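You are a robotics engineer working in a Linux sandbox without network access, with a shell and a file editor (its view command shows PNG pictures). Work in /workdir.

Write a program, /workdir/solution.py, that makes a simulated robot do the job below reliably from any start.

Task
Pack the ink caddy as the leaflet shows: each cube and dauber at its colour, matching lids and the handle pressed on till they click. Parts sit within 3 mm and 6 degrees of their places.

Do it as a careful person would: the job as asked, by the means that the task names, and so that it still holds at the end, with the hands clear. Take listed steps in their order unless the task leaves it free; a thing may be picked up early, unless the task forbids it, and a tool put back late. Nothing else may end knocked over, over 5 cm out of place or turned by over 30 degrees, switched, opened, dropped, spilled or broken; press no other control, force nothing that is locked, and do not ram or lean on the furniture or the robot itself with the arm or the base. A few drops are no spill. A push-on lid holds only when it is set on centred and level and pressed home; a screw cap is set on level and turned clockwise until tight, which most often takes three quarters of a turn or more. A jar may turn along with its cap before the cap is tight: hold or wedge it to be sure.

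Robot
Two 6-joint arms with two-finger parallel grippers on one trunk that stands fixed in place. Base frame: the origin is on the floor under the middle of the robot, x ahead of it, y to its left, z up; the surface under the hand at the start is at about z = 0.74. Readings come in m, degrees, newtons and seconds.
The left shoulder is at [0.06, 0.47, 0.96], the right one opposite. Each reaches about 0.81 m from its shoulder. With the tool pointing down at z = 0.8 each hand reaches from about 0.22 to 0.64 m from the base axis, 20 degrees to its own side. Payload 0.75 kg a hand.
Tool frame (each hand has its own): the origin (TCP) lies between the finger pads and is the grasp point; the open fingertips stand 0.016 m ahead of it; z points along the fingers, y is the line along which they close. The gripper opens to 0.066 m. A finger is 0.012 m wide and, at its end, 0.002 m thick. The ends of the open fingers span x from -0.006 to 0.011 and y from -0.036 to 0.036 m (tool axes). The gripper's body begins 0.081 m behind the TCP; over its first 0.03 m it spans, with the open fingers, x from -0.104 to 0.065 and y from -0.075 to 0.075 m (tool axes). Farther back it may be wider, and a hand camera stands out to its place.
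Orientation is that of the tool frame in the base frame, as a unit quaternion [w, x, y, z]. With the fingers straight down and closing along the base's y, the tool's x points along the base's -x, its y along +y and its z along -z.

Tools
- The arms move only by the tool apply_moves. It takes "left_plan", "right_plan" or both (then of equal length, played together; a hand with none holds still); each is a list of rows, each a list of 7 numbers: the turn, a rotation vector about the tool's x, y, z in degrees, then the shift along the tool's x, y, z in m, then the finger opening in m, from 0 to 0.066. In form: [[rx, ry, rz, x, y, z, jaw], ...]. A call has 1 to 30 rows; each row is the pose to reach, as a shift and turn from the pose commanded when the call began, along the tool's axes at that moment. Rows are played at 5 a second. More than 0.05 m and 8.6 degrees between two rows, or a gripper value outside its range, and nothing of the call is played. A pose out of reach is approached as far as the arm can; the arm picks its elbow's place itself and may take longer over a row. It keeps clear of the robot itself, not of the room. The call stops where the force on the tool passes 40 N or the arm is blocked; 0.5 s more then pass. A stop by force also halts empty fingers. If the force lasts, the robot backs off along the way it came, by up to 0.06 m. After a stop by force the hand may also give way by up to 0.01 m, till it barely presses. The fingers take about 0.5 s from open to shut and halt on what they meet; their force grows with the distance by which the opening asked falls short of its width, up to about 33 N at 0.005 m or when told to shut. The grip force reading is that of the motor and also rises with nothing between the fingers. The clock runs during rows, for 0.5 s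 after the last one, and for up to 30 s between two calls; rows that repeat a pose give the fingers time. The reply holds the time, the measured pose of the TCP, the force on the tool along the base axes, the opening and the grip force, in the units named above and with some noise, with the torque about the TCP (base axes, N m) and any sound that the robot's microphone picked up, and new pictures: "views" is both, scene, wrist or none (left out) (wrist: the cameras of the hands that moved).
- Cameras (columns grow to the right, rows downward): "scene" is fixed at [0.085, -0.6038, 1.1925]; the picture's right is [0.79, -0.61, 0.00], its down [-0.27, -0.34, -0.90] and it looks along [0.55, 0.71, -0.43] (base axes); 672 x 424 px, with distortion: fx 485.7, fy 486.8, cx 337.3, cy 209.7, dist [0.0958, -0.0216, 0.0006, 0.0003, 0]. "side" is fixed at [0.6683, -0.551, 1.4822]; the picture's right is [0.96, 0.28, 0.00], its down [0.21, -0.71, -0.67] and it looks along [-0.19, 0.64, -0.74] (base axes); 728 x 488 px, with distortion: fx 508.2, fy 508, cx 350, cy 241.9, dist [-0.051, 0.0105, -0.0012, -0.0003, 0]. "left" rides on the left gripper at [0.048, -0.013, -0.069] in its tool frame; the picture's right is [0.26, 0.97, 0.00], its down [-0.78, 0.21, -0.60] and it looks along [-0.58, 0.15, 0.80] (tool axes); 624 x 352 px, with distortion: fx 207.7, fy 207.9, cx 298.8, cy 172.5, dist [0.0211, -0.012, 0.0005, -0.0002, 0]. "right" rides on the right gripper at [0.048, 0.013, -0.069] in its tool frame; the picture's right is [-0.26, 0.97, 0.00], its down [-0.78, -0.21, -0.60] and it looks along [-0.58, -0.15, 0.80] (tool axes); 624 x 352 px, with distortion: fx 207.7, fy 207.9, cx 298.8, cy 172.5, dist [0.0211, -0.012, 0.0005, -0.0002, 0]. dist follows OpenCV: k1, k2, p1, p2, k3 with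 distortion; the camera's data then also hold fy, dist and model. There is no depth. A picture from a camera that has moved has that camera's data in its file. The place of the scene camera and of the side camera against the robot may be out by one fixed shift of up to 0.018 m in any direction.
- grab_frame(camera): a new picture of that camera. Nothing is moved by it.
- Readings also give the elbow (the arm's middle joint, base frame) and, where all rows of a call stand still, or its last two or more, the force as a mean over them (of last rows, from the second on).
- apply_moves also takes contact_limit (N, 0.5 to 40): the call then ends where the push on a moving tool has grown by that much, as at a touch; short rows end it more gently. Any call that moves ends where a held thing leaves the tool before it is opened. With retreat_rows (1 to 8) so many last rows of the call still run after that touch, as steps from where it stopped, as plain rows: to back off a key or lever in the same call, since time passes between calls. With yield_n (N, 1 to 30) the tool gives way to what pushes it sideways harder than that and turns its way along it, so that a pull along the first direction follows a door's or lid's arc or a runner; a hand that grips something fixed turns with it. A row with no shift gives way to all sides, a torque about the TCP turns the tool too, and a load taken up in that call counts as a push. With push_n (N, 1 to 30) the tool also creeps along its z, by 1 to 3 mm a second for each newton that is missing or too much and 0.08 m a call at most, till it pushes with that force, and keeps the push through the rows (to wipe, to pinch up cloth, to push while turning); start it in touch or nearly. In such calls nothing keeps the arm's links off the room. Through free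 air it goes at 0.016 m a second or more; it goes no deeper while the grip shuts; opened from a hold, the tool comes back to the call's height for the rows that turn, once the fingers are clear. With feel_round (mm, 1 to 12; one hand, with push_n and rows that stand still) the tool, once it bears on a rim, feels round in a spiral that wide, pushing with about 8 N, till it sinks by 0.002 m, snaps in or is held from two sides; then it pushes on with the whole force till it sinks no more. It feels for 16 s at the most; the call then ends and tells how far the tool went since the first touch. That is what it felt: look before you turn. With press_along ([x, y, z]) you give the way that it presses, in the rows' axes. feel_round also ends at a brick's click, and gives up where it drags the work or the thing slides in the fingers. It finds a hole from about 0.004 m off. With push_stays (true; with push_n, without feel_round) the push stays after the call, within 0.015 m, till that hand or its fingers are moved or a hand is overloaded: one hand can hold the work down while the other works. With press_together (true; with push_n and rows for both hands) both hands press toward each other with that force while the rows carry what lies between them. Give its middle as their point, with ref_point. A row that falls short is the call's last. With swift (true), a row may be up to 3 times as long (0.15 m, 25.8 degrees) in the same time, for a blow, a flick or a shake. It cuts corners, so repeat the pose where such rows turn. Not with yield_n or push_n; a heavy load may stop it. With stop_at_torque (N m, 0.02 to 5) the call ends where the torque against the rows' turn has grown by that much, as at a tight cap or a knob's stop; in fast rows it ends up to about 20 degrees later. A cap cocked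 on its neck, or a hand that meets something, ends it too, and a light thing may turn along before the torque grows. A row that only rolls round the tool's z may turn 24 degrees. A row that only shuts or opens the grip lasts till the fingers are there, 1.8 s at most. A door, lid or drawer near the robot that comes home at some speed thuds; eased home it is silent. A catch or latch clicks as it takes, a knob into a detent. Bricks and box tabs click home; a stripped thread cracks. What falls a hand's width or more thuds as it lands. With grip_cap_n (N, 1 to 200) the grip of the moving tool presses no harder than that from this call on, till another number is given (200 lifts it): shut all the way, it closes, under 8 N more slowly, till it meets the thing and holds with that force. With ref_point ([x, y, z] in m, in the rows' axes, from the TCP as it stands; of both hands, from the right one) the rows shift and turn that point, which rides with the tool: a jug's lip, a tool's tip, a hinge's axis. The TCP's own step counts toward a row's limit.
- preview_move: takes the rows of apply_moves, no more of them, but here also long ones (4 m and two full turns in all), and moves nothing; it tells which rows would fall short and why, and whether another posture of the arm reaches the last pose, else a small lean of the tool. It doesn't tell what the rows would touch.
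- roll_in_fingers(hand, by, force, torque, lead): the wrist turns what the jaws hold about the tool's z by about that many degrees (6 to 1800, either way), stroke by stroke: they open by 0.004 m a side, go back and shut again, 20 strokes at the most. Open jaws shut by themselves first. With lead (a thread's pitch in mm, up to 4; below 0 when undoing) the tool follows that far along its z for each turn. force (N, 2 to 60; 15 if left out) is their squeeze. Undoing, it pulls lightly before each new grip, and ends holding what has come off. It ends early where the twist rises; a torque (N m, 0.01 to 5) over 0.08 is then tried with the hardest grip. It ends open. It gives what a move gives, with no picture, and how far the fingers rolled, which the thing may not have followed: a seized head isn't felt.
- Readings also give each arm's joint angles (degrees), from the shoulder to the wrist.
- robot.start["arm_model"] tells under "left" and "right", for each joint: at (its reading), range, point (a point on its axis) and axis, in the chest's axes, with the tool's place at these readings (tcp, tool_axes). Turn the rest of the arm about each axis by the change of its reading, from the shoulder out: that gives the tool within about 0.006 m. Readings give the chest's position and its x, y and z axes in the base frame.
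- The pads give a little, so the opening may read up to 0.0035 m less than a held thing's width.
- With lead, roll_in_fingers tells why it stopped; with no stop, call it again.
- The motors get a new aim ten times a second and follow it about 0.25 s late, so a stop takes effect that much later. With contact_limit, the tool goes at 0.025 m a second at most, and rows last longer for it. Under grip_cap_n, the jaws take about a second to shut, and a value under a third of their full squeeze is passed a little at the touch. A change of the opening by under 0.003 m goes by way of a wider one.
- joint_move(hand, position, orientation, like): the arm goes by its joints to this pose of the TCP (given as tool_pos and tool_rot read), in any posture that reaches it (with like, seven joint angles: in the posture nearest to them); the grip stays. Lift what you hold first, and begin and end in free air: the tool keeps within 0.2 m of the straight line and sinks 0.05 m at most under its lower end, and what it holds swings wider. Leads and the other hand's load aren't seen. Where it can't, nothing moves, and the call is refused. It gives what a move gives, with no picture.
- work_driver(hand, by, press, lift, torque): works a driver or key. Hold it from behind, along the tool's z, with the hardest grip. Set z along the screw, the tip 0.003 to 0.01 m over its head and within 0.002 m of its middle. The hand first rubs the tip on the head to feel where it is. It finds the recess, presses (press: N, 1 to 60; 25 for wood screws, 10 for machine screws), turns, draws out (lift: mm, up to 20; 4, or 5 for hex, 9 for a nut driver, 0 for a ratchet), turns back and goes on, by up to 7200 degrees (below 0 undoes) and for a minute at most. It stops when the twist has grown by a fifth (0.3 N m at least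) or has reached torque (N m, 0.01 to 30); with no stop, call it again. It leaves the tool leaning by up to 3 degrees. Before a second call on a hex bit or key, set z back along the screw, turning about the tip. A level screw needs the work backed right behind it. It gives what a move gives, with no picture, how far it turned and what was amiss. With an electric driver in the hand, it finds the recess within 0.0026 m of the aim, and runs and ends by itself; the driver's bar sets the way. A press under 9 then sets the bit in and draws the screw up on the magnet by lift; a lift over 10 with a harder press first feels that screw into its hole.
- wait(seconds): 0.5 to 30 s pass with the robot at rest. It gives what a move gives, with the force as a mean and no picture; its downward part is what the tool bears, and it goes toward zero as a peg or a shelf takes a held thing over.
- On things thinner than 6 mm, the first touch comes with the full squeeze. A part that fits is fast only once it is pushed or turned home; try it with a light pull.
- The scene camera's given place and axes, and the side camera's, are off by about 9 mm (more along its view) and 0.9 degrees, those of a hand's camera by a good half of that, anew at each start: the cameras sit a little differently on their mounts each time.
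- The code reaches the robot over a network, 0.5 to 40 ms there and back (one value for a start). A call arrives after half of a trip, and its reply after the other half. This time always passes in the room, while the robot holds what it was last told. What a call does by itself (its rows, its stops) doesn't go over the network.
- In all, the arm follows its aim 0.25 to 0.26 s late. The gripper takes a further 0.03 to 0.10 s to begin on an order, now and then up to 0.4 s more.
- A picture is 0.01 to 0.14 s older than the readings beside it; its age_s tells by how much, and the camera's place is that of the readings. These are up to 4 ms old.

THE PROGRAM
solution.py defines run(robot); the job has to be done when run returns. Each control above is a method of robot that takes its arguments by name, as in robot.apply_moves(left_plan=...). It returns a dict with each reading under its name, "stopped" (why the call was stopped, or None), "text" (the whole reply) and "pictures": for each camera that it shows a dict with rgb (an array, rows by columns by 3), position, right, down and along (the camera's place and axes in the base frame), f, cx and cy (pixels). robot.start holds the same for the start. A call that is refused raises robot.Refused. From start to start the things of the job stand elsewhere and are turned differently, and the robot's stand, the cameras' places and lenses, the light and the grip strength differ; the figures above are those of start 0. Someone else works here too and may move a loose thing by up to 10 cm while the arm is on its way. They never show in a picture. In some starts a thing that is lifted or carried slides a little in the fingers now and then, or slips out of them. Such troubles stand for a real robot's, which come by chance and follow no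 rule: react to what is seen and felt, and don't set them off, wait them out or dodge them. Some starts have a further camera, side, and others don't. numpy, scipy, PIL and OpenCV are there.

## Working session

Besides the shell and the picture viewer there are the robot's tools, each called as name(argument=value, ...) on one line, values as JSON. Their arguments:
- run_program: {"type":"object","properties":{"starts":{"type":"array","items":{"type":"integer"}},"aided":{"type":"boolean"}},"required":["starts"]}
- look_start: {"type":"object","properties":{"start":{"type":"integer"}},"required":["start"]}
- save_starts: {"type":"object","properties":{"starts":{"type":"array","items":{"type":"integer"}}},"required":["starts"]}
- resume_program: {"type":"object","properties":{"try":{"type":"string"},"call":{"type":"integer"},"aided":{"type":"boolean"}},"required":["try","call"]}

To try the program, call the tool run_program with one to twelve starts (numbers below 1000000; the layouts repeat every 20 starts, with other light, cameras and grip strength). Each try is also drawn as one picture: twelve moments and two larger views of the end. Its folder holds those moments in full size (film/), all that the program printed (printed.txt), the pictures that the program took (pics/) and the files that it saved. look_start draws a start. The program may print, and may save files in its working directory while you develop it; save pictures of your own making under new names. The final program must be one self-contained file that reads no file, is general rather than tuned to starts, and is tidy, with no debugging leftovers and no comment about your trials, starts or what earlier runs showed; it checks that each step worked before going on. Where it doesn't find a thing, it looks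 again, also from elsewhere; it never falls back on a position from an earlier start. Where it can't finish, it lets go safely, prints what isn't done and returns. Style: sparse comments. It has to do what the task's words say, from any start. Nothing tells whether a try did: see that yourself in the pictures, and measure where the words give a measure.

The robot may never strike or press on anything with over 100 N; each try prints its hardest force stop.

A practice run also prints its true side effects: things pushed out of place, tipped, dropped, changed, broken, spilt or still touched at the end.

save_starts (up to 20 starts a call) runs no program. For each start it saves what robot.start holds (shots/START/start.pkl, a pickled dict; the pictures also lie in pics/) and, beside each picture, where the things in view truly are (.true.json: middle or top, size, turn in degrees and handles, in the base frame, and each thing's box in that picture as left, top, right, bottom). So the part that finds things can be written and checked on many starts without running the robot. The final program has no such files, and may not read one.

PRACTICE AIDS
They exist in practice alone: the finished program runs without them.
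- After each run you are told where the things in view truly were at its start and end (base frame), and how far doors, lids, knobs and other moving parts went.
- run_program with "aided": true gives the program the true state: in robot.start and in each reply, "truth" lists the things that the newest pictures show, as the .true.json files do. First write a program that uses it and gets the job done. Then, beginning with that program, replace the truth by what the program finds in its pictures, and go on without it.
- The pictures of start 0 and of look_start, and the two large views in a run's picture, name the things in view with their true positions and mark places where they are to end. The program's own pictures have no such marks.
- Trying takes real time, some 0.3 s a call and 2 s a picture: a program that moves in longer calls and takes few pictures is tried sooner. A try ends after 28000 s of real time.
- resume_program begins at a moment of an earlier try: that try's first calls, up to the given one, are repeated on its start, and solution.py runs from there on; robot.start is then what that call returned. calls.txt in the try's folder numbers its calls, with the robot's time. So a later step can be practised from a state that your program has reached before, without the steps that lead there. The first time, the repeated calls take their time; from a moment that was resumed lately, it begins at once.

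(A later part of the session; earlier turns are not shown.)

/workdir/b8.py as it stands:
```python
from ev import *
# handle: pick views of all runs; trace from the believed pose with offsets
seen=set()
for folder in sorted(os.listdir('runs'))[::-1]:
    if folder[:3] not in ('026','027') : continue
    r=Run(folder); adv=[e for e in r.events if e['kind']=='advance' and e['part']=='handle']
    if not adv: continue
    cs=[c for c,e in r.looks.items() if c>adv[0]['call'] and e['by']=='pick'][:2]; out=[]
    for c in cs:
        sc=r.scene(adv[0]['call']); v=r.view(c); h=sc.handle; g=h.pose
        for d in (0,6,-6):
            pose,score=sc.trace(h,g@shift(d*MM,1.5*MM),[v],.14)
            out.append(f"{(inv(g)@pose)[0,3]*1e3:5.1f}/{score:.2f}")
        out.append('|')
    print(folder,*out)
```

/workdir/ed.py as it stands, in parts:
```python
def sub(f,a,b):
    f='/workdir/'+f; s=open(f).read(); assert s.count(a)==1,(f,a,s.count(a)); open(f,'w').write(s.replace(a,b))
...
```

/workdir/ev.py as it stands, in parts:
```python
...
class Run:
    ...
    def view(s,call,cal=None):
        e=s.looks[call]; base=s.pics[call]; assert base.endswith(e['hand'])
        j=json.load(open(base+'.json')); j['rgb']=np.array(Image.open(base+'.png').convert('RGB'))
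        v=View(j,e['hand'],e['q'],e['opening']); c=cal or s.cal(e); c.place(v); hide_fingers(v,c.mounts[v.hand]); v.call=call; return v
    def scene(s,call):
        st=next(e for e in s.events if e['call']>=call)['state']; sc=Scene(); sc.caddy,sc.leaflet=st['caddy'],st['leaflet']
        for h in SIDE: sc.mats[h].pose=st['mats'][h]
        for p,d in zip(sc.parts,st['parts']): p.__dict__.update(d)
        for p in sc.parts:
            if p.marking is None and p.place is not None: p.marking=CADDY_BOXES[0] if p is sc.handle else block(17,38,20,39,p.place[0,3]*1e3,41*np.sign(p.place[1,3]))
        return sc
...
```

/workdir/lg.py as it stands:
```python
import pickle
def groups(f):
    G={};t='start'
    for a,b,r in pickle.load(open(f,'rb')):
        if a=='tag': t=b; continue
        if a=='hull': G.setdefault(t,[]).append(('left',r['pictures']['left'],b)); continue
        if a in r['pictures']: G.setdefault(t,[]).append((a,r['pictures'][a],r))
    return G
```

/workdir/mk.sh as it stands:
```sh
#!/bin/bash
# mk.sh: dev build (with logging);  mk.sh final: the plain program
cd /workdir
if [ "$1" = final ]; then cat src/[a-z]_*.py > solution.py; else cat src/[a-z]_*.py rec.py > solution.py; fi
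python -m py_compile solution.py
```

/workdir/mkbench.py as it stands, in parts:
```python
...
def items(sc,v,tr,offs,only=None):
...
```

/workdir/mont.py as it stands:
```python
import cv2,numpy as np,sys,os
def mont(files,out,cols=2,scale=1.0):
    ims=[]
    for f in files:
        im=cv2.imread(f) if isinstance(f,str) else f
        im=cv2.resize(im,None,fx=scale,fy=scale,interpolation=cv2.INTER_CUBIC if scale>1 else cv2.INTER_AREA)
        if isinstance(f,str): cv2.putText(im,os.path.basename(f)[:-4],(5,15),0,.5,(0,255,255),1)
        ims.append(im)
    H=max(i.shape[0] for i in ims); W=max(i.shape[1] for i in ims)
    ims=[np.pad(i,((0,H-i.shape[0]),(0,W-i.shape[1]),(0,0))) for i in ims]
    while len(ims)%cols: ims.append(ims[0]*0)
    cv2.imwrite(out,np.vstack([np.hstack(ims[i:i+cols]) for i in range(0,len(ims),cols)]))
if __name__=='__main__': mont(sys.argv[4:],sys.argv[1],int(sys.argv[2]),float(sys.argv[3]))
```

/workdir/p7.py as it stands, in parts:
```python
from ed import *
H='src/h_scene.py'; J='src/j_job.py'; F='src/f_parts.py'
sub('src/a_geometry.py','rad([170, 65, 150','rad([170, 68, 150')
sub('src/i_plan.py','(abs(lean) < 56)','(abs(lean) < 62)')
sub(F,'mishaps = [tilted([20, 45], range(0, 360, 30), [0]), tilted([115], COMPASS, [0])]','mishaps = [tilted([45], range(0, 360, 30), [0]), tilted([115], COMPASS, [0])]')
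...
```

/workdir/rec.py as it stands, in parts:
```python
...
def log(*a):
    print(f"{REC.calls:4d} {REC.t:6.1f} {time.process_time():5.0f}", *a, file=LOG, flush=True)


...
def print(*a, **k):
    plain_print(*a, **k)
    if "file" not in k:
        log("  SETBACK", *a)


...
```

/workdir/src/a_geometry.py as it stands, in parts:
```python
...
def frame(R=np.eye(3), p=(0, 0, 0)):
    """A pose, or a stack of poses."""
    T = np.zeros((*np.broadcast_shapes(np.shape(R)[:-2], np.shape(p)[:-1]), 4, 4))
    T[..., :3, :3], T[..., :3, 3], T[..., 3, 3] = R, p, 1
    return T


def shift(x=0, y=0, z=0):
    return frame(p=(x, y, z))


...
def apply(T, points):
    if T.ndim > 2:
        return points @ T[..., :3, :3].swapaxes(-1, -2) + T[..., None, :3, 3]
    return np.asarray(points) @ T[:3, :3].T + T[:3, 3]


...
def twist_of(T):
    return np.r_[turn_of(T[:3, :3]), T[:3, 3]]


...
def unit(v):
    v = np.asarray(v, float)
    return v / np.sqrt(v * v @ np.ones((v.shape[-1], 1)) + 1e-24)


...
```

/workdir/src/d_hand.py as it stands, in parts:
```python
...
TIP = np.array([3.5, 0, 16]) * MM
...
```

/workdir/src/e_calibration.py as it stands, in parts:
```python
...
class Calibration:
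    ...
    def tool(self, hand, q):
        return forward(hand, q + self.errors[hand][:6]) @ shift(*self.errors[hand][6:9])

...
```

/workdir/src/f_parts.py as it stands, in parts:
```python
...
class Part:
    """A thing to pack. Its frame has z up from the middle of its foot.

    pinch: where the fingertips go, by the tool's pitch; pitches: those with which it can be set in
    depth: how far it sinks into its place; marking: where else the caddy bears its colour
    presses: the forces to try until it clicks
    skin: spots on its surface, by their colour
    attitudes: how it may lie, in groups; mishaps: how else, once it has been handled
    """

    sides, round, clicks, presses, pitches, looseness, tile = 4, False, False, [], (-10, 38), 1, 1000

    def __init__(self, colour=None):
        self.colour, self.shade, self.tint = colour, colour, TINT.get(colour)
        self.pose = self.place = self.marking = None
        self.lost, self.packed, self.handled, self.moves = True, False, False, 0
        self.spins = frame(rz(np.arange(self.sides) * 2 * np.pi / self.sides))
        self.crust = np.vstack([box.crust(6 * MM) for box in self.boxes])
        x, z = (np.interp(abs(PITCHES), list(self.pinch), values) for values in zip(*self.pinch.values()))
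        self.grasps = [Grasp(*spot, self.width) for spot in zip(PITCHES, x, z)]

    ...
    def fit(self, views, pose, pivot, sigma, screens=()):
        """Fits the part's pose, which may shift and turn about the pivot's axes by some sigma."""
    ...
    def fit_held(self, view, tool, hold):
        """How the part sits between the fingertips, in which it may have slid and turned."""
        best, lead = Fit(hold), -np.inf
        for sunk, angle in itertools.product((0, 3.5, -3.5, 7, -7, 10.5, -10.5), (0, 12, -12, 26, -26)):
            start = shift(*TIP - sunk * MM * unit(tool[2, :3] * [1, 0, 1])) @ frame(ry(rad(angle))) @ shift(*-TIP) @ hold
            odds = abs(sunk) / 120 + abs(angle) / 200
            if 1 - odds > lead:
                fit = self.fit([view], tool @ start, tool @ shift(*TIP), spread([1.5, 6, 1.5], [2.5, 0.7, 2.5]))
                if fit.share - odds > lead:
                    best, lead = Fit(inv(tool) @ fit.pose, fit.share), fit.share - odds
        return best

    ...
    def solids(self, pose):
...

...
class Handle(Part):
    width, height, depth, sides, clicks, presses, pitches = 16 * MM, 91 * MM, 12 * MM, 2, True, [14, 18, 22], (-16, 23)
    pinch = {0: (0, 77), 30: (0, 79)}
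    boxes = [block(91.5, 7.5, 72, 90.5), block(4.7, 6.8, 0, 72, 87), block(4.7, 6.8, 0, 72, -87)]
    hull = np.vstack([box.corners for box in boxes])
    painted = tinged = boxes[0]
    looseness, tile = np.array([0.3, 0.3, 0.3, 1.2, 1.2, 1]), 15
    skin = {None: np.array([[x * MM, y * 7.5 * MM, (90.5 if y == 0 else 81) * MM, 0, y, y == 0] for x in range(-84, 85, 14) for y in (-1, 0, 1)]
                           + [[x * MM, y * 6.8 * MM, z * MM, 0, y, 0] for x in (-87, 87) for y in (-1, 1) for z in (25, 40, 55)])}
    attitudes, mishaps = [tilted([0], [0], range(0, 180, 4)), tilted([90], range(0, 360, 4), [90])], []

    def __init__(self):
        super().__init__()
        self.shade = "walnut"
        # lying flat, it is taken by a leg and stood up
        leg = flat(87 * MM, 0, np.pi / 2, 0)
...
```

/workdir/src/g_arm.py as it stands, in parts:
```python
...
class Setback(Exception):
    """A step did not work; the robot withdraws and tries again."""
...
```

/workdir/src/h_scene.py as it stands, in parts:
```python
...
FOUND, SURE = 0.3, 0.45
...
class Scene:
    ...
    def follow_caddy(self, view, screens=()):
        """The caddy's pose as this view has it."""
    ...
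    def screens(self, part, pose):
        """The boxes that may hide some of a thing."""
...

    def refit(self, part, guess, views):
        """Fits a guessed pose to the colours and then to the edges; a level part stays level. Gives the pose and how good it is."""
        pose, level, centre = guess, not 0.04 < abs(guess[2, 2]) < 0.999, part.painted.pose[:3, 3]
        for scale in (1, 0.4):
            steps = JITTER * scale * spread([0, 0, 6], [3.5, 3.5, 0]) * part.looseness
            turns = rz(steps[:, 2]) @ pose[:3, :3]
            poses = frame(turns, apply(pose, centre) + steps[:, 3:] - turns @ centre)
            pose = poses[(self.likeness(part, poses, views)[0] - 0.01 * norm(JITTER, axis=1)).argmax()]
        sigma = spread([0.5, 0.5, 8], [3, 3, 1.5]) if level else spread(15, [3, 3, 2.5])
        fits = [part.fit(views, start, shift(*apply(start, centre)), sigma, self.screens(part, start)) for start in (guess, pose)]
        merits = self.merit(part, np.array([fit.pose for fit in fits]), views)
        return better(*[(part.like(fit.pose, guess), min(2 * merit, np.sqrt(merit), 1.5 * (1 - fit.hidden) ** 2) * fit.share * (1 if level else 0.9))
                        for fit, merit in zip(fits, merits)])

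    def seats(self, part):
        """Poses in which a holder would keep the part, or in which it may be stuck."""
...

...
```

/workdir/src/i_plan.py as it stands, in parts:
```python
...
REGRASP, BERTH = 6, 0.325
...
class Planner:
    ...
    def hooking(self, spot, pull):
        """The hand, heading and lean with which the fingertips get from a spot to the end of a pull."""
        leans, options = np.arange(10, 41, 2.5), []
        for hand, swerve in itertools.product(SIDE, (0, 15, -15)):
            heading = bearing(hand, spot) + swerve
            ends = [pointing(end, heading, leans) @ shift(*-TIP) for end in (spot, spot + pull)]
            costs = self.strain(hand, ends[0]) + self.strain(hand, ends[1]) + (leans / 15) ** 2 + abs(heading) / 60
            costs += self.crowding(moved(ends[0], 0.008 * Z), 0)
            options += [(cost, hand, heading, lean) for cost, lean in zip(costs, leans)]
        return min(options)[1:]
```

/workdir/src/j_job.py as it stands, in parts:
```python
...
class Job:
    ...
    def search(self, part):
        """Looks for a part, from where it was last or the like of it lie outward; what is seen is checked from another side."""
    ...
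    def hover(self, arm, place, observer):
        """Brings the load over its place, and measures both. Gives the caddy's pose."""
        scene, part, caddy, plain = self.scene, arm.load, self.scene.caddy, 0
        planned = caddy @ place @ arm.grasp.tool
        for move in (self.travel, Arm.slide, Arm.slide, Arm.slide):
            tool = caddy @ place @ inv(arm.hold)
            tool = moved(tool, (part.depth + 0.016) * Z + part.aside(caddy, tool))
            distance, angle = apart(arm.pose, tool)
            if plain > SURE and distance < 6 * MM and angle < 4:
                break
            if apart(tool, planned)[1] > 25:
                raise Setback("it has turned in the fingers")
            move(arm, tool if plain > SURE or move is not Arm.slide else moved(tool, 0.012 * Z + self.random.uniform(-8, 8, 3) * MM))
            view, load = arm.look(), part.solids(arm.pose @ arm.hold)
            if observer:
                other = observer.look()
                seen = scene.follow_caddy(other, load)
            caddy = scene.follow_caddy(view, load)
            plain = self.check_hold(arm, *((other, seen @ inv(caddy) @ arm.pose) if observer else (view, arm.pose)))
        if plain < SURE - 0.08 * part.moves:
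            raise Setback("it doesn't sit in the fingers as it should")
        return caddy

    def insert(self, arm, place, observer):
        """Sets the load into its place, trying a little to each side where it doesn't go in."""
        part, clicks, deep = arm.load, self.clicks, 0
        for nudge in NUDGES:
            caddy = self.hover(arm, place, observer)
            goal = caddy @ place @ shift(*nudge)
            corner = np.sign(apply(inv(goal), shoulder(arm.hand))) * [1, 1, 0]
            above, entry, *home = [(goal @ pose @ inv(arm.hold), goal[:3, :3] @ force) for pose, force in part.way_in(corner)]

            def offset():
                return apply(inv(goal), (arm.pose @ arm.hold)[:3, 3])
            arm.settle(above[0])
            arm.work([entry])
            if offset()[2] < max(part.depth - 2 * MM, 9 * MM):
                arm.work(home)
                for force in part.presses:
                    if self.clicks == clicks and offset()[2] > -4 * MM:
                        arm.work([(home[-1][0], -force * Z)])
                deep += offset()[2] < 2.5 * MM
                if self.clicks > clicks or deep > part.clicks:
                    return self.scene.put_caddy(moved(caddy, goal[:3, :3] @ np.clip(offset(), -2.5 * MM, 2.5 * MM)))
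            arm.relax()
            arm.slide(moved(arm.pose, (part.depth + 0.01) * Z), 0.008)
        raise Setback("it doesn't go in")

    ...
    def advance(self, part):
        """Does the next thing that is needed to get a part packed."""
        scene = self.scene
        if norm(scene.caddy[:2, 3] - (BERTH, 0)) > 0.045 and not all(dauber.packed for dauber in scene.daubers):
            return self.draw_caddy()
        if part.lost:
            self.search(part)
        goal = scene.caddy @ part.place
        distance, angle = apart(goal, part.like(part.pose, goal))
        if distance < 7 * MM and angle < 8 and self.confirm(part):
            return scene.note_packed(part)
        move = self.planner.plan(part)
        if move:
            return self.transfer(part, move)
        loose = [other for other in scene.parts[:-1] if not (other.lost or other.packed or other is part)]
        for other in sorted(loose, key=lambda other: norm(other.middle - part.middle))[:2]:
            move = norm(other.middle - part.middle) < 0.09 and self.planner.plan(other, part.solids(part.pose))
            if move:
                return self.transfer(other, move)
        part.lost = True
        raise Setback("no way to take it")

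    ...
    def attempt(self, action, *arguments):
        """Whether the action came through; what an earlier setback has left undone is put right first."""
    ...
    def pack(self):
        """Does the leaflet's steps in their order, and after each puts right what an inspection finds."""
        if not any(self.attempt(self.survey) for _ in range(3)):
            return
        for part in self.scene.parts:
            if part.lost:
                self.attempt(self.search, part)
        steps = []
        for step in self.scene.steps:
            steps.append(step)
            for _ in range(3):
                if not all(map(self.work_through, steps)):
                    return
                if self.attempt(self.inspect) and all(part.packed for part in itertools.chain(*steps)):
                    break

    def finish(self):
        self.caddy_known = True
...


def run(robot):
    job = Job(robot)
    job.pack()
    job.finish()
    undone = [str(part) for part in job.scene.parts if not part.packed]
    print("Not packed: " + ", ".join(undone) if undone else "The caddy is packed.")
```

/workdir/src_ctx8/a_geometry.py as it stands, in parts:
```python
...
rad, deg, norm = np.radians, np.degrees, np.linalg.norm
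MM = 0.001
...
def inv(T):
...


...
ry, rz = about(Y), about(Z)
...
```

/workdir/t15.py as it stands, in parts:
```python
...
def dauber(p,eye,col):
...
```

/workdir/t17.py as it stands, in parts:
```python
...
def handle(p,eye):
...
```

```bash
cd /workdir && export OMP_NUM_THREADS=1; grep -n "advance handle" -A28 runs/027_start56/log.txt | head -70; time python b8.py; cat b12.py; cat dv.py | head -40
```

```text
278: 440  850.8   116 advance handle 1 caddy [329.8  40.9]
279- 440  850.8   116   move handle right pitch 15.0 open 29 from [ 594.7 -229.   794.5] tilt 0 lean 15 PACK lean 15
280- 443  862.4   118     update  [15.6 -2.7  0. ][-0.1  0.   0.3]  ['handle moved 16']
281- 443  862.4   118   SETBACK handle, things are not as they were last seen
282: 445  866.7   118 advance handle 2 caddy [329.8  40.9]
283- 445  866.7   118   move handle right pitch 15.0 open 29 from [ 597.9 -213.4  794.5] tilt 0 lean 15 PACK lean 15
284- 447  868.6   119     update  [ 0.9  0.4 -0.2][-0.1  0.  -0. ]  []
285- 449  871.2   120     close 0.56 [-0.  -0.2 -0.9][-0.1  0.   0. ] 
286- 451  874.5   120     work miss [0.3 0.7 2.1] [1.7, -0.5, 2.5]
287- 452  875.6   120     gripped 0.0147
288- 458  891.4   121     held 0.29 [-1.7  0.  -2.9][-0.1 -0.  -0.3]
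289- 461  893.7   123     held 0.37 [-1.7 -0.   0.6][ 0.  -1.5 -0.6]
290- 464  896.1   124     held 0.35 [-1.8 -0.  -2.8][ 0.1  0.1 -0.3]
291- 467  898.1   125     held 0.34 [-0.3 -0.1 -1.7][ 0.4 -1.4  0.2]
292- 468  900.9   125     settled [-0.   0.3  0.5]
293- 469  902.7   125     work [-1.5  0.6  9.6][0.1 0.2 0.2] [0.3, 0.2, 6.1]
294- 470  904.9   125     work [-5.8 -0.8  4.9][ 0.3  0.6 -0.1] [-0.6, -6.7, 19.7]
295- 471  906.0   125     work [-8.1 -1.6  1.6][ 0.3  0.7 -0.2] [1.5, -3.8, 24.5]
296- 472  907.1   125     work [-9.7 -1.2  0.2][ 0.4  1.  -0. ] [0.3, -4.1, 25.5]
297- 473  908.3   125     work [-9.8 -0.7 -0.3][0.5 1.  0. ] [1.0, -1.9, 27.3]
298- 478  913.8   125     fit follow_caddy 0.97 61 [-2.7 -0.4  1.5][-0.1 -0.2  0.5]
299- 478  913.8   126     held 0.25 [ 0.3 -0.  -5. ][ 0.1 -3.2  0.5]
300- 481  915.8   126     fit follow_caddy 0.96 69 [-2.6 -0.6  1.7][ 0.1 -0.   0.5]
301- 481  915.8   127     held 0.33 [ 0.8 -0.  -0.1][0.2 0.7 0.1]
302- 484  917.8   127     fit follow_caddy 0.96 75 [-2.5 -1.   1.6][ 0.1 -0.2  0.4]
303- 484  917.8   128     held 0.28 [-2.5 -0.  -8.7][ 0.2 -0.9 -0.1]
304- 487  920.2   128     fit follow_caddy 0.96 60 [-2.7 -0.4  1.8][-0.  -0.1  0.4]
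305- 487  920.2   129     held 0.35 [2.5 0.  5.4][-0.1  0.4  0.4]
306- 491  925.8   129     settled [-0.1  0.5 -0. ]
307- 492  927.6   130     work [-3.   3.2  5.7][ 0.4  0.7 -0.2] [0.2, -1.3, 5.7]
308- 493  930.0   130     work [-6.5  0.9  1.3][ 0.4  0.8 -0.2] [-0.1, -5.1, 19.5]
309- 494  931.1   130     work [-7.8  1.   0.2][ 0.4  0.9 -0.2] [0.7, -3.8, 22.2]
310- 495  932.3   130     work [-9.4  1.3 -1. ][ 0.5  1.2 -0.1] [0.0, -7.6, 22.2]
--
320: 513  971.9   130 advance handle 3 caddy [329.7  41.1]
321- 589 1219.7   191   found handle [334.4  16.9 784.2] 
322- 589 1219.7   191   move handle right pitch 15.0 open 29 from [334.4  16.9 784.2] tilt 0 lean 15 PACK lean 15
323- 592 1230.7   194     update  [ 5.4  6.4 21.2][0.4 0.3 1.9]  ['handle moved 23']
324- 592 1230.7   194   SETBACK handle, things are not as they were last seen
325: 594 1236.1   194 advance handle 4 caddy [329.7  41.1]
326- 594 1236.1   194   move handle right pitch 15.0 open 29 from [328.7  22.9 805.4] tilt 0 lean 15 PACK lean 15
327- 596 1237.8   196     update  [-3.  -0.4 -1. ][-0.   0.1  0.3]  []
328- 598 1241.8   197     close 0.59 [ 0.1  0.3 -0.2][-0.  -0.  -0.8] 
329- 600 1245.5   197     work miss [ 0.1 -0.  -0.1] [1.2, 2.4, 1.9]
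330- 601 1246.6   197     gripped 0.0153
331- 607 1258.7   198     held 0.32 [ 1.2 -0.  -3.4][-0.1 -0.3  0.6]
332- 610 1260.8   199     held 0.32 [ 3.6  0.  -1.4][ 0.1 -2.6  1.1]
333- 613 1262.7   199     fit follow_caddy 0.95 74 [-2.7 -0.8  1.5][ 0.2 -0.1  0.4]
334- 613 1262.7   200     held 0.31 [-0.2  0.  -6. ][0.1 1.3 0.3]
335- 616 1264.7   200     fit follow_caddy 0.86 96 [ 3.   0.6 -1.4][-0.2 -0.1 -0.4]
336- 616 1264.7   200     fit follow_caddy 0.98 64 [-2.9 -0.3  1.6][0.1 0.  0.4]
337- 616 1264.7   201     held 0.39 [ 2.4 -0.   5.2][0.5 0.6 0.1]
338- 620 1270.1   201     settled [-1.4  1.5  0.1]
339- 621 1271.8   201     work [ 4.2  1.  11.9][-0.1 -0.7  0.1] [2.5, 12.7, 10.8]
340- 626 1277.1   201     fit follow_caddy 0.78 90 [ 5.7 -0.3 -0.4][-0.3 -0.  -0.7]
341- 626 1277.1   201     fit follow_caddy 0.94 55 [-2.7  0.2  1.7][0.1 0.  0.3]
342- 626 1277.1   202     held 0.31 [ 3.2 -0.  -3. ][ 0.4 -2.8  1.1]
343- 629 1279.3   202     fit follow_caddy 0.72 94 [3.5 0.3 5.6][-0.2  3.2 -0.4]
344- 629 1279.3   202     fit follow_caddy 0.93 68 [-2.5 -0.2  7.7][0.  2.8 0.1]
345- 629 1279.3   202     held 0.29 [ 0.3 -0.1  0.6][ 0.6  0.3 -0. ]
346- 632 1281.3   203     fit follow_caddy 0.76 85 [ 3.4  0.9 -0. ][-0.1 -0.  -0.4]
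347- 632 1281.3   203     fit follow_caddy 0.93 66 [-2.8 -0.5  1.9][ 0.1 -0.1  0. ]
348- 632 1281.3   203     held 0.39 [-1.   0.  -0.8][  0.  -14.7  -0.1]
349- 635 1283.4   203     fit follow_caddy 0.96 78 [-2.6 -0.7  1.6][ 0.2 -0.1  0.3]
350- 635 1283.4   204     held 0.41 [-3.7 -0.  -0.7][ -0.4 -15.   -0.7]
351- 639 1289.0   204     settled [-0.5  0.7  2. ]
352- 640 1291.0   204     work [ 3.9  1.  13.7][-0.4 -0.7  0. ] [0.9, 6.9, 8.0]
353- 645 1296.2   204     fit follow_caddy 0.69 92 [7.4 0.6 0.4][-0.1  0.  -0.4]
--
381: 688 1356.9   215 advance handle 5 caddy [333.2  59.5]
027_start58  -2.5/0.55   9.9/0.50  -4.7/0.54 |  11.9/0.55  -1.0/0.59  11.9/0.55 |
027_start56  -2.0/0.47  15.4/0.47  -4.2/0.49 |  -1.8/0.39  -1.0/0.43  -3.4/0.38 |
027_start55   3.5/0.52   3.8/0.52   1.6/0.52 |   1.9/0.72   3.1/0.71  -0.2/0.69 |
027_start51  -1.1/0.65   1.1/0.64  -2.8/0.67 |  -0.2/0.76   1.9/0.79  -2.6/0.72 |
027_start47  -2.1/0.52  -3.0/0.52  -4.2/0.53 |  -0.7/0.73  -0.2/0.80   2.1/0.77 |
027_start34  -0.5/0.61  -0.1/0.62  -3.5/0.58 |  -0.7/0.81   0.7/0.82   0.3/0.82 |
027_start30  -1.0/0.57  -0.0/0.56  -2.7/0.52 |   9.2/0.57  -0.2/0.68  -2.2/0.69 |
027_start29   0.7/0.68   2.6/0.64   1.3/0.70 |   1.2/0.75   3.3/0.73  -0.8/0.71 |
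027_start22  -0.0/0.71   2.1/0.69  -1.8/0.70 |   0.9/0.77   3.4/0.82  -2.2/0.74 |
026_start37   0.2/0.68   2.3/0.64  -0.6/0.67 |   0.4/0.68   3.1/0.71  -2.8/0.69 |
026_start34  -1.5/0.64   0.4/0.63  -3.7/0.59 |  -1.2/0.83  -0.2/0.80  -2.2/0.82 |
026_start32  -1.7/0.49   0.3/0.51  -3.6/0.50 |  -0.4/0.74   0.5/0.75   0.6/0.74 |
026_start30  -0.6/0.52   1.2/0.54  -2.4/0.53 |  -0.1/0.69   0.2/0.69  -2.6/0.67 |
026_start29   1.3/0.55   1.6/0.56  -1.9/0.56 |   1.1/0.70   3.1/0.70   2.2/0.70 |
026_start28   1.6/0.66   3.8/0.63   1.6/0.66 |   0.4/0.44   7.2/0.50  -6.9/0.45 |
026_start26  -0.2/0.58   1.8/0.59  -1.6/0.58 |   1.3/0.79   2.3/0.79   2.0/0.78 |
026_start25  -1.9/0.52  -1.1/0.49  -2.4/0.52 |  -1.2/0.70   1.1/0.74  -3.3/0.74 |
026_start24   0.1/0.67   0.7/0.68  -2.2/0.69 |   0.0/0.71   2.6/0.68  -3.0/0.69 |
026_start22   0.0/0.71   1.9/0.69  -2.3/0.71 |   1.2/0.78   3.7/0.77  -1.7/0.76 |
026_start20  -1.5/0.60   0.7/0.60  -1.6/0.60 |  -0.6/0.77   1.9/0.83  -3.1/0.77 |
from ev import *
ims=[]
for folder,k in (('027_start58',1),('027_start56',1),('027_start30',1),('026_start28',1)):
    r=Run(folder); adv=[e for e in r.events if e['kind']=='advance' and e['part']=='handle']
    c=[c for c,e in r.looks.items() if c>adv[0]['call'] and e['by']=='pick'][k]
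    sc=r.scene(adv[0]['call']); v=r.view(c); h=sc.handle; g=h.pose
    for d in (0,12):
        p=g@shift(d*MM,0); f=h.fit([v],p,shift(*apply(p,h.painted.pose[:3,3])),spread([.5,.5,8],[3,3,1.5]))
        print(folder,d,show(inv(g)@f.pose),round(f.share,2),sc.likeness(h,f.pose[None],[v]),sc.merit(h,f.pose[None],[v]))
        ims.append(label(draw(v,[(h.edges,f.pose)],2.5,(0,240,200,380),.8),f"{folder} {d}"))
cv2.imwrite('v/a.png',tile(ims,4))
import glob,pickle,time,sys,json
exec(''.join(open(f).read() for f in sorted(glob.glob('/workdir/src/*.py'))))
from mont import mont
from lg import groups
np.set_printoptions(precision=2,suppress=True,linewidth=170)
def toolpose(r,h):
    w,x,y,z=r[h+'_tool_rot']; return frame(Rotation.from_quat([x,y,z,w]).as_matrix(),r[h+'_tool_pos'])
def mkview(h,pic,r):
    T=toolpose(r,h); v=View(pic,h,inverse(h,T),r[h+'_width']); v.tool=T; v.pose=T@nominal_mount(h); v.hand=h; return v
def darkmask(v):
    d=(v.rgb.max(2)<62).astype(np.uint8); d=cv2.morphologyEx(d,cv2.MORPH_OPEN,np.ones((5,5)))
    n,l=cv2.connectedComponents(d); m=np.isin(l,[k for k in np.unique(l[-3:]) if k]); v.free*=1-cv2.dilate(m.astype(np.uint8),np.ones((7,7)))
def draw(v,items,scale=2,crop=None,gamma=1):
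    im=cv2.resize((255*(np.clip(v.rgb,0,255)/255)**gamma).astype(np.uint8)[:,:,::-1],None,fx=scale,fy=scale,interpolation=cv2.INTER_CUBIC)
    for model,T in items:
        e=model(apply(inv(T),v.pose[:3,3]))
        if not len(e): continue
        seen,n,found,st=match_edges(v,inv(v.pose)@T,e,2); at=v.project(apply(T,e[:,:3]))
        for p,s,f,k in zip(at,seen,found,st):
            c=(255,0,255) if not s else (0,255,0) if k>0 and norm(f-p)<.8 else (0,0,255)
            if abs(p).max()<2000: cv2.circle(im,tuple((((p+.5)*scale-.5)*16).astype(int)),16,c,-1,cv2.LINE_AA,4)
    if crop is not None: im=im[max(0,int(crop[0]*scale)):int(crop[1]*scale),max(0,int(crop[2]*scale)):int(crop[3]*scale)]
    return im.copy()
def calibrate(fingers,groups_,verbose=True):
    C=Calibration()
    for g in fingers: C.add_fingers(g[0],fit_fingers(mkview(*g),g[0]))
    for grp in groups_:
      cad=None
      for g in grp:
        v=mkview(*g); C.place(v); hide_fingers(v,C.mounts[v.hand]); t=time.time()
        f=Fit(None) if cad is None else fit_pose([v],caddy_edges,cad,spread(3,10),(10,8,6,4,3,2,2))
        if f.share<.7:
            f=seek_caddy(v)
            if cad is not None and abs(wrap(yaw_of(f.pose)-yaw_of(cad)))>1.5: f=fit_pose([v],caddy_edges,f.pose@frame(rz(np.pi)),spread(4,15),(2,2))
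        if f.share<.7 or f.count<50: print('skip',f.share); continue
        if cad is None: C.add_place(f.pose)
        else:
            if verbose: print(v.hand,'pred err',twist_of(inv(cad)@f.pose)*[57,57,57,1e3,1e3,1e3],round(f.share,2),round(f.count),end=' ')
        cad=C.add_sighting(v,f)
        if verbose: print(cad[:2,3]*1e3,deg(C.offsets[v.hand]),round(time.time()-t,2))
real	3m37.191s
user	3m36.077s
sys	0m0.405s
```

```bash
cd /workdir && python - <<'E'
import re,glob
import numpy as np
for f in sorted(glob.glob('runs/02[4-7]_start*/log.txt')):
    part=None
    for l in open(f):
        m=re.search(r'move (.*?) (left|right) pitch',l)
        if m: part=m.group(1)
        m=re.search(r'held ([\d.]+) \[(.*?)\]\[(.*?)\]',l)
        if m:
            s=float(m.group(1)); t=np.array(m.group(2).split(),float); r=np.array(m.group(3).split(),float)
            if s>.45 and (np.linalg.norm(t)>3.5 or np.linalg.norm(r)>5): print(f[5:16],part,s,t,r)
E
grep -h "held" runs/02[67]_start*/log.txt | awk '{print $5}' | sort -n | awk '{a[NR]=$1} END{print NR,a[int(NR*.02)],a[int(NR*.05)],a[int(NR*.1)],a[int(NR*.5)]}'
```

```text
024_start20 green dauber 0.81 [-0.5  0.2  0.7] [-0.   5.5  0.1]
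024_start20 purple dauber 0.81 [0.2 0.2 0.3] [ 0.3  5.4 -0.4]
024_start21 yellow dauber 0.58 [0.2 0.7 0.5] [-0.7 12.   0.3]
024_start21 yellow dauber 0.55 [-0.5 -0.1 -1.3] [ 0.3 -9.1 -0.1]
024_start23 purple dauber 0.68 [0.3 0.1 1.2] [ 0.2 10.3 -0.1]
024_start23 purple dauber 0.73 [ 0.2  0.3 -2.3] [ -0.6 -10.4   0.1]
025_start20 yellow lid 0.96 [2. 0. 4.] [-0.2  0.6 -0.2]
025_start20 blue lid 0.8 [ 0.3  0.  -0.4] [-0.2  5.4  0.2]
025_start20 purple dauber 0.82 [-0.   0.2  1.1] [ 0.4  5.  -0.5]
025_start33 orange dauber 0.7 [-2.3  0.3 -2.8] [ 0.2 -0.9 -0.1]
026_start20 purple cube 0.73 [-0.3 -0.   3.5] [-0.   2.3  0.1]
026_start20 green dauber 0.81 [-1.1  0.   0.2] [ 0.3  6.1 -0.3]
026_start22 green cube 0.53 [0.6 0.1 4.4] [ 0.4  1.1 -0. ]
026_start22 yellow lid 0.94 [ 1.9 -0.1  4.1] [-0.1  2.9 -0. ]
026_start22 purple dauber 0.78 [ 0.4  0.4 -0.9] [-0.  6. -0.]
026_start24 blue dauber 0.65 [ 1.  -0.3 -2.9] [-0.1  5.5 -0. ]
026_start26 blue lid 0.47 [4.5 0.5 0.9] [-0.1 -2.5 -0.2]
026_start26 blue lid 0.91 [0.9 0.  6.5] [0.  1.6 0.1]
026_start26 red dauber 0.8 [ 0.4  0.2 -2.2] [ 0.2 11.8 -0.1]
026_start26 purple dauber 0.77 [-0.6  0.  -3.5] [ 0.  -0.4 -0. ]
026_start28 red lid 0.94 [ 0.3  0.  -0.7] [-0.1  5.6  0. ]
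026_start28 handle 0.71 [-4.1  0.3 -3. ] [0.4 0.9 0.4]
026_start29 purple dauber 0.49 [-0.3  0.5 -6.7] [-0.1  1.6  0. ]
026_start29 purple dauber 0.64 [ 2.2 -0.4 -5.9] [ 0.5 -2.9 -0.2]
026_start30 purple cube 0.66 [-2.5  0.  -0.3] [  0.4 -12.9  -0.6]
026_start30 purple cube 0.79 [ 2.8  0.  -0.8] [ 0.1 19.6  0.1]
026_start30 orange lid 0.72 [ 0.5  0.1 -1. ] [ 0.9  5.4 -0.2]
026_start30 purple dauber 0.79 [ 1.4 -0.1 -3.9] [-0.1  0.4 -0.2]
026_start32 green lid 0.83 [2.6 0.  4.5] [-0.  -0.4 -0.1]
026_start37 red lid 0.91 [ 0.8 -0.   3.5] [ 0.1 -0.1 -0.2]
026_start37 blue lid 0.8 [ 0.1 -0.   3.5] [-0.1  0.5  0.4]
027_start22 handle 0.68 [-0.7 -0.  -3.6] [ 0.3  0.3 -0.1]
027_start30 orange lid 0.87 [ 0.9  0.  -0.7] [-0.1  5.3  0.4]
027_start30 orange dauber 0.81 [-2.9  0.2 -4.1] [ 0.5  0.1 -0.2]
027_start30 purple dauber 0.78 [ 1.  -0.1 -4.4] [-0.1 -0.2 -0.1]
027_start34 green cube 0.69 [0.8 0.1 4.3] [ 0.1  0.5 -0.2]
027_start34 purple cube 0.75 [0.6 0.1 4.6] [ 0.2 -0.  -0. ]
027_start34 purple lid 0.78 [0.7 0.1 5. ] [-0.3  0.1  0.4]
027_start39 red cube 0.72 [-2.3  1.5  2.2] [ 0.3 -3.3  0.2]
027_start39 orange cube 0.61 [-2.4 -0.2  0.9] [ -0.1 -15.6   0.5]
027_start39 orange cube 0.65 [  4.7   0.1 -13.9] [ 0.3 -6.1  0.2]
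027_start39 orange cube 0.57 [  2.8  -0.2 -10.7] [-0.2 -2.8 -0.2]
027_start39 orange cube 0.57 [-1.2  0.2  4.4] [-0.1  0.7  0.3]
027_start39 orange cube 0.56 [-1.7  0.   5. ] [-0.  -0.5  0. ]
027_start39 yellow cube 0.77 [ 0.8  2.1 -2.1] [-0.4  5.3 -0.5]
027_start47 yellow dauber 0.72 [ 0.3 -0.2 -4. ] [ 0.2 -0.3 -0. ]
027_start53 red cube 0.59 [ 3.  -0.1  1.2] [-0.5  6.9  0.2]
027_start53 red cube 0.6 [ 1.3 -0.1 -4.1] [ 0.  -0.2  0.4]
027_start53 red cube 0.58 [2.9 0.1 2.2] [ 0.1  8.9 -0.3]
027_start53 orange cube 0.58 [ 2.1  0.1 -0.9] [-0.2  7.   0.4]
027_start53 orange cube 0.58 [ 0.5  0.  -1. ] [-0.3  5.5  0.5]
027_start53 orange cube 0.76 [-0.4  2.1  0.4] [-0.3 10.5  0. ]
027_start53 orange cube 0.87 [-1.9  2.3  5.1] [ 0.2 -2.4 -0. ]
027_start53 blue cube 0.49 [ 3.4  0.1 -1.1] [-0.3 -1.5  0.3]
027_start55 green cube 0.69 [ 1.2 -0.   3.3] [-0.1  1.7  0.1]
027_start56 purple dauber 0.79 [ 0.2  0.2 -0.8] [ 0.3  6.6 -0.1]
027_start56 handle 0.77 [0.6 0.1 1.9] [ 0.9 -9.1  0.5]
733 0.25 0.33 0.38 0.71
```

```bash
cd /workdir && python - <<'E'
import re,glob,collections
import numpy as np
d=collections.defaultdict(list)
for f in sorted(glob.glob('runs/02[67]_start*/log.txt')):
    if f[5:16] in('027_start39','027_start53','027_start56','026_start39'): continue
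    part=None; last=None
    for l in open(f):
        m=re.search(r'move (.*?) (left|right) pitch',l)
        if m: part=m.group(1)
        m=re.search(r'held ([\d.]+) ',l)
        if m: last=float(m.group(1))
        if ('settled' in l or "sit in the fingers" in l) and last is not None:
            d[part.split()[-1]].append(last)
            if last<.46: print(f[5:16],part,last,l[:60].strip())
            last=None
for k,v in d.items(): print(k,len(v),np.percentile(v,[0,2,5,10,50]))
E
grep -h SETBACK runs/02[67]_start*/log.txt | sed 's/.*SETBACK//' | sed 's/[a-z]* \(cube\|lid\|dauber\),/\1,/' | sort | uniq -c | sort -rn
```

```text
cube 120 [0.47  0.53  0.55  0.609 0.74 ]
lid 124 [0.65 0.67 0.68 0.74 0.88]
dauber 126 [0.52 0.58 0.62 0.64 0.76]
handle 19 [0.58   0.5908 0.607  0.634  0.67  ]
     46  lid, things are not as they were last seen
     19  The caddy is packed.
     17  cube, it doesn't go in
     11  dauber, the left arm was held up
     10  lid, it is not as it seemed
      6  dauber, no arm can look there
      5  cube, it is not as it seemed
      4  dauber, the fingers don't get round it
      3  handle, things are not as they were last seen
      3  dauber, things are not as they were last seen
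      3  cube, it doesn't sit in the fingers as it should
      2  lid, the fingers don't get round it
      2  cube, things are not as they were last seen
      1  the right arm was stopped: stopped in row 7 (left hand): the force on the tool passed its limit at 40 N (the readings are from after the stop) (hand on the other arm); the commanded pose is now the measured one
      1  the right arm was stopped: stopped in row 2 (right hand): the force on the tool passed its limit at 40 N (the readings are from after the stop) (hand on the other arm); the commanded pose is now the measured one
      1  the right arm was stopped: stopped in row 11 (right hand): the force on the tool passed its limit at 40 N (the readings are from after the stop) (hand on the other arm); the commanded pose is now the measured one
      1  the left arm was stopped: stopped in row 15 (left hand): the arm was blocked (hand on the other arm); the commanded pose is now the measured one
      1  the left arm was stopped: stopped in row 14 (left hand): the arm was blocked (hand on the other arm); the commanded pose is now the measured one
      1  the left arm was stopped: stopped in row 13 (left hand): the force on the tool passed its limit at 40 N (the readings are from after the stop); the commanded pose is now the measured one
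      1  handle, the right arm was held up
      1  handle, it isn't firmly in its place
      1  dauber, it is not to be seen
      1  cube, the left arm was held up
      1  cube, the caddy is not where it was
      1  ^^^^^^^^^^^^^^^^^^^^^^^^^^^^^^^^^^^^
      1  ^^^^^^^^^^^^^^^^^^
      1  Not packed: purple dauber
      1  Not packed: lid, orange lid, yellow lid, purple lid, red dauber, orange dauber, yellow dauber, green dauber, blue dauber, purple dauber, handle
      1  039, in outer
```

```bash
cd /workdir && python - <<'E'
import re,glob,collections
import numpy as np
np.set_printoptions(precision=1,suppress=True)
d=collections.defaultdict(list); tries=collections.defaultdict(list)
for f in sorted(glob.glob('runs/02[67]_start*/log.txt')):
    if f[5:16] in('027_start39','027_start53','026_start39'): continue
    last=None; n=0
    for l in open(f):
        m=re.search(r' work \[(.*?)\]',l)
        if m: last=np.array(m.group(1).replace('-',' -').split(),float)
        if 'settled' in l: n+=1
        if ' move ' in l: n=0; last=None
        m=re.search(r'packed (\w+ (cube|lid|dauber)|handle)',l)
        if m and last is not None:
            d[m.group(1).split()[-1]].append([np.hypot(*last[:2]),last[2]]); tries[m.group(1).split()[-1]].append(n)
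for k,v in d.items(): print(k,len(v),np.percentile(v,[0,5,50,95,100],axis=0).T, np.bincount(tries[k]))
E
```

```text
cube 126 [[ 0.2  0.5  1.7  2.8  3.7]
 [-1.2 -0.8  0.   1.4  2.4]] [  0 126]
lid 122 [[ 0.   0.2  0.8  1.3  1.9]
 [-1.3 -1.  -0.4  0.3  2.6]] [  0 117   4   1]
dauber 120 [[ 0.1  0.2  0.8  1.6  2.2]
 [-2.6 -1.6 -0.5  1.2  2.2]] [  0 111   8   0   0   0   1]
handle 20 [[ 0.   0.1  0.7  1.2  1.3]
 [-2.  -1.8  0.8  1.2  1.2]] [ 0 20]
```

```bash
cd /workdir && cp -r src src_ctx11 && python - <<'E'
from ed import *
f='src/f_parts.py'
sub(f,'''    depth: how far it sinks into its place; marking: where else the caddy bears its colour
''','''    depth: how far it sinks into its place; marking: where else the caddy bears its colour
    slack: how far off its middle it may have been taken
''')
sub(f,'''    sides, round, clicks, presses, pitches, looseness, tile = 4, False, False, [], (-10, 38), 1, 1000
''','''    sides, round, clicks, presses, pitches, slack, looseness, tile = 4, False, False, [], (-10, 38), [0], 1, 1000
''')
sub(f,'''        self.lost, self.packed, self.handled, self.moves = True, False, False, 0
''','''        self.lost, self.packed, self.handled, self.moves, self.doubts = True, False, False, 0, 0
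''')
sub(f,'''        for sunk, angle in itertools.product((0, 3.5, -3.5, 7, -7, 10.5, -10.5), (0, 12, -12, 26, -26)):
            start = shift(*TIP - sunk * MM * unit(tool[2, :3] * [1, 0, 1])) @ frame(ry(rad(angle))) @ shift(*-TIP) @ hold
            odds = abs(sunk) / 120 + abs(angle) / 200
            if 1 - odds > lead:
''','''        down, pivot = -unit(tool[2, :3] * [1, 0, 1]), shift(*TIP)
        for along, sunk, angle in itertools.product(self.slack, (0, 3.5, -3.5, 7, -7, 10.5, -10.5), (0, 12, -12, 26, -26)):
            start = frame(ry(rad(angle)), TIP + sunk * MM * down) @ inv(pivot) @ hold @ shift(along * MM)
            odds = abs(along) / 80 + abs(sunk) / 120 + abs(angle) / 200
            if 1 - odds - abs(along) / 80 > lead:
''')
sub(f,'''self.fit([view], tool @ start, tool @ shift(*TIP), spread''','''self.fit([view], tool @ start, tool @ pivot, spread''')
sub(f,'''    looseness, tile = np.array([0.3, 0.3, 0.3, 1.2, 1.2, 1]), 15
''','''    slack, looseness, tile = [0, 6, -6, 12, -12, 18, -18], np.array([0.3, 0.3, 0.3, 1.2, 1.2, 1]), 15
''')
f='src/h_scene.py'
sub(f,'''    def refit(self, part, guess, views):''','''    def lodged(self, part, pose):
        """The handle's place along its bar shows badly from above; while it is in its stand, that gives it."""
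        along, *across = apply(inv(pose), self.seats(self.handle)[0][:3, 3])
        return pose @ shift(along) if part is self.handle and abs(along) < 0.025 and norm(across) < 0.012 else pose

    def refit(self, part, guess, views):''')
sub(f,'''        fits = [part.fit(views, start, shift(*apply(start, centre)), sigma, self.screens(part, start)) for start in (guess, pose)]
''','''        starts = self.lodged(part, guess), self.lodged(part, pose)
        fits = [part.fit(views, start, shift(*apply(start, centre)), sigma, self.screens(part, start)) for start in starts]
''')
f='src/i_plan.py'
sub(f,'''        return min(options)[1:]
''','''        if not np.isfinite(min(options)[0]):
            raise Setback("no fingertips get there")
        return min(options)[1:]
''')
f='src/j_job.py'
sub(f,'''        if plain < SURE - 0.08 * part.moves:
            raise''','''        if plain < SURE - 0.05 * (1 + part.doubts):
            part.doubts += 1
            raise''')
sub(f,'''                return apply(inv(goal), (arm.pose @ arm.hold)[:3, 3])
''','''                return apply(inv(goal), (arm.pose @ arm.hold)[:3, 3])

            def in_line():
                return norm(offset()[:2]) < 5 * MM
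''')
sub(f,'''if self.clicks == clicks and offset()[2] > -4 * MM:''','''if self.clicks == clicks and offset()[2] > -4 * MM and in_line():''')
sub(f,'''deep += offset()[2] < 2.5 * MM
''','''deep += offset()[2] < 2.5 * MM and in_line()
''')
sub(f,'''        if norm(scene.caddy[:2, 3] - (BERTH, 0)) > 0.045 and not all(dauber.packed for dauber in scene.daubers):
''','''        if norm(scene.caddy[:2, 3] - (BERTH, 0)) > 0.045 and not all(dauber.packed for dauber in scene.daubers) and not scene.handle.packed:
''')
E
cat > b13.py <<'E'
from ev import *
# handle held off-middle: run 027/56
r=Run('027_start56')
for e in r.events:
    if e['kind']=='look' and e['by']=='hover' and 452<e['call']<470: print(e['call'],e['hand'])
cs=[e for e in r.events if e['kind']=='look' and e['by']=='hover' and 452<e['call']<470]
for a,b in zip(cs[::2],cs[1::2]):
    sc=r.scene(a['call']); h=sc.handle; v=r.view(a['call']); o=r.view(b['call']); hold=a['state']['arms'][a['hand']]['hold']
    load=h.solids(v.tool@hold); seen=sc.follow_caddy(o,load); cad=sc.follow_caddy(v,load); t=time.process_time()
    f=h.fit_held(o,seen@inv(cad)@v.tool,hold); print(f.share,twist_of(inv(hold)@f.pose)*[57,57,57,1e3,1e3,1e3],time.process_time()-t)
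r=Run('027_start58'); adv=[e for e in r.events if e['kind']=='advance' and e['part']=='handle'][0]
cs=[e for e in r.events if e['kind']=='look' and e['by']=='hover' and adv['call']<e['call']]
for a,b in zip(cs[::2],cs[1::2]):
    sc=r.scene(a['call']); h=sc.handle; v=r.view(a['call']); o=r.view(b['call']); hold=a['state']['arms'][a['hand']]['hold']
    load=h.solids(v.tool@hold); seen=sc.follow_caddy(o,load); cad=sc.follow_caddy(v,load)
    for d in (0,4,9,-15,20):
        t=time.process_time(); f=h.fit_held(o,seen@inv(cad)@v.tool,hold@shift(d*MM)); print(d,f.share,twist_of(inv(hold)@f.pose)*[57,57,57,1e3,1e3,1e3],time.process_time()-t)
E
export OMP_NUM_THREADS=1; python b13.py & (sed -i "s/for folder in sorted(os.listdir('runs'))\[::-1\]:/for folder in ['027_start58','027_start56','027_start30','026_start28']:/" b8.py; python b8.py); wait
```

```text
457 right
458 left
460 right
461 left
463 right
464 left
466 right
467 left
0.7265413248397228 [ -0.04   0.25  -0.08 -15.82  -0.09   0.52] 3.521374121
0.7654343863415803 [ -0.21   0.07  -0.69 -15.28  -0.07  -0.32] 3.1997437559999993
0.7080856482863526 [  0.28   0.43  -0.39 -15.54   0.58   0.89] 3.44130103
0.7216161054738837 [  0.13   0.46  -0.35 -15.62   0.25   0.54] 4.126657859
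0 0.7158262116966885 [ 0.46 -0.6  -0.12 -2.04  0.8   3.26] 2.0802079350000007
4 0.7195341077857401 [ 0.71 -0.39 -0.72 -1.77  1.16  3.26] 2.1694629219999975
9 0.6836206060555335 [ 0.7   0.43 -0.47 -2.3   0.95  2.41] 3.061957692
-15 0.6880083594175131 [ 0.32 -0.94  1.22 -2.67  0.29  0.69] 2.501079864000001
20 0.6916258834366831 [ 0.64  0.46 -0.26 -2.43  0.86  2.31] 5.1211590890000025
027_start58  -2.3/0.55  -2.5/0.55  -2.5/0.55 |  -0.9/0.59  -1.1/0.59  -0.9/0.59 |
027_start56  -2.3/0.46  -2.3/0.47  -2.3/0.46 |  -1.8/0.40  -1.8/0.39  -1.8/0.39 |
027_start30  -1.9/0.53  -1.9/0.53  -1.9/0.53 |  -1.3/0.69  -1.3/0.69  -1.4/0.70 |
026_start28   1.8/0.66   1.9/0.66   1.6/0.65 |   0.4/0.44   1.3/0.55   1.5/0.55 |
```

```bash
cd /workdir && python - <<'E'
from ed import *
f='src/j_job.py'
sub(f,'''        """Does the leaflet's steps in their order, and after each puts right what an inspection finds."""
        if not any(self.attempt(self.survey) for _ in range(3)):
            return
''','''        """Does the leaflet's steps in their order, and after each puts right what an inspection finds. Tells whether the last found no fault."""
        if not any(self.attempt(self.survey) for _ in range(3)):
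            return False
''')
sub(f,'''        steps = []
        for step in self.scene.steps:
            steps.append(step)
            for _ in range(3):
                if not all(map(self.work_through, steps)):
                    return
                if self.attempt(self.inspect) and all(part.packed for part in itertools.chain(*steps)):
                    break
''','''        steps, sound = [], False
        for step in self.scene.steps:
            steps.append(step)
            for _ in range(3):
                if not all(map(self.work_through, steps)):
                    return False
                if sound := self.attempt(self.inspect) and all(part.packed for part in itertools.chain(*steps)):
                    break
        return sound
''')
sub(f,'''    job.pack()
    job.finish()
    undone = [str(part) for part in job.scene.parts if not part.packed]
    print("Not packed: " + ", ".join(undone) if undone else "The caddy is packed.")''','''    sound = job.pack()
    job.finish()
    undone = [str(part) for part in job.scene.parts if not part.packed]
    print("The caddy is packed." if sound else "Not done: " + ", ".join(undone + ["the last inspection"]))''')
E
./mk.sh; export OMP_NUM_THREADS=1; time python bench.py cube,lid,dauber 4
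```

```text
('cube', False, False) 22 good 22 weak 0 WRONG 0 none 0 score [0.71 0.79] [ 0.44 -0.08 -1.03] tilt err 0.2+-0.9 0.50s
('cube', False, True) 45 good 45 weak 0 WRONG 0 none 0 score [0.7  0.84] [-0.55  0.37 -0.51] tilt err 0.1+-0.0 0.61s
('cube', True, False) 9 good 9 weak 0 WRONG 0 none 0 score [0.6  0.72] [ 0.05  0.57 -1.2 ] tilt err -0.5+-1.5 0.47s
('cube', True, True) 8 good 7 weak 0 WRONG 1 none 0 score [0.57 0.63] [-0.69  1.07 -0.59] tilt err -1.0+-3.8 0.53s
('dauber', False, False) 38 good 38 weak 0 WRONG 0 none 0 score [0.48 0.61] [ 0.23 -0.15 -0.51] tilt err 0.0+-0.0 0.44s
('dauber', False, True) 10 good 10 weak 0 WRONG 0 none 0 score [0.53 0.56] [-0.7   0.79 -1.04] tilt err 0.1+-0.0 0.21s
('dauber', True, False) 14 good 14 weak 0 WRONG 0 none 0 score [0.44 0.7 ] [ 0.94 -0.12 -0.57] tilt err 0.3+-1.2 0.42s
('dauber', True, True) 1 good 1 weak 0 WRONG 0 none 0 score [0.65 0.65] [ 0.46 -0.47 -1.15] tilt err 0.0+-0.0 0.33s
('lid', False, False) 7 good 7 weak 0 WRONG 0 none 0 score [0.74 0.78] [ 0.94  0.42 -0.56] tilt err 0.0+-0.0 0.44s
('lid', False, True) 4 good 4 weak 0 WRONG 0 none 0 score [0.95 0.96] [-0.62  1.85 -0.96] tilt err 0.0+-0.0 0.50s
('lid', True, False) 6 good 6 weak 0 WRONG 0 none 0 score [0.74 0.77] [-0.25  0.31 -0.96] tilt err 0.2+-1.3 0.53s
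('lid', True, True) 2 good 2 weak 0 WRONG 0 none 0 score [0.75 0.78] [-2.2   2.26 -2.09] tilt err 2.6+-1.8 0.48s
real	0m54.542s
user	1m44.113s
sys	0m1.707s
```

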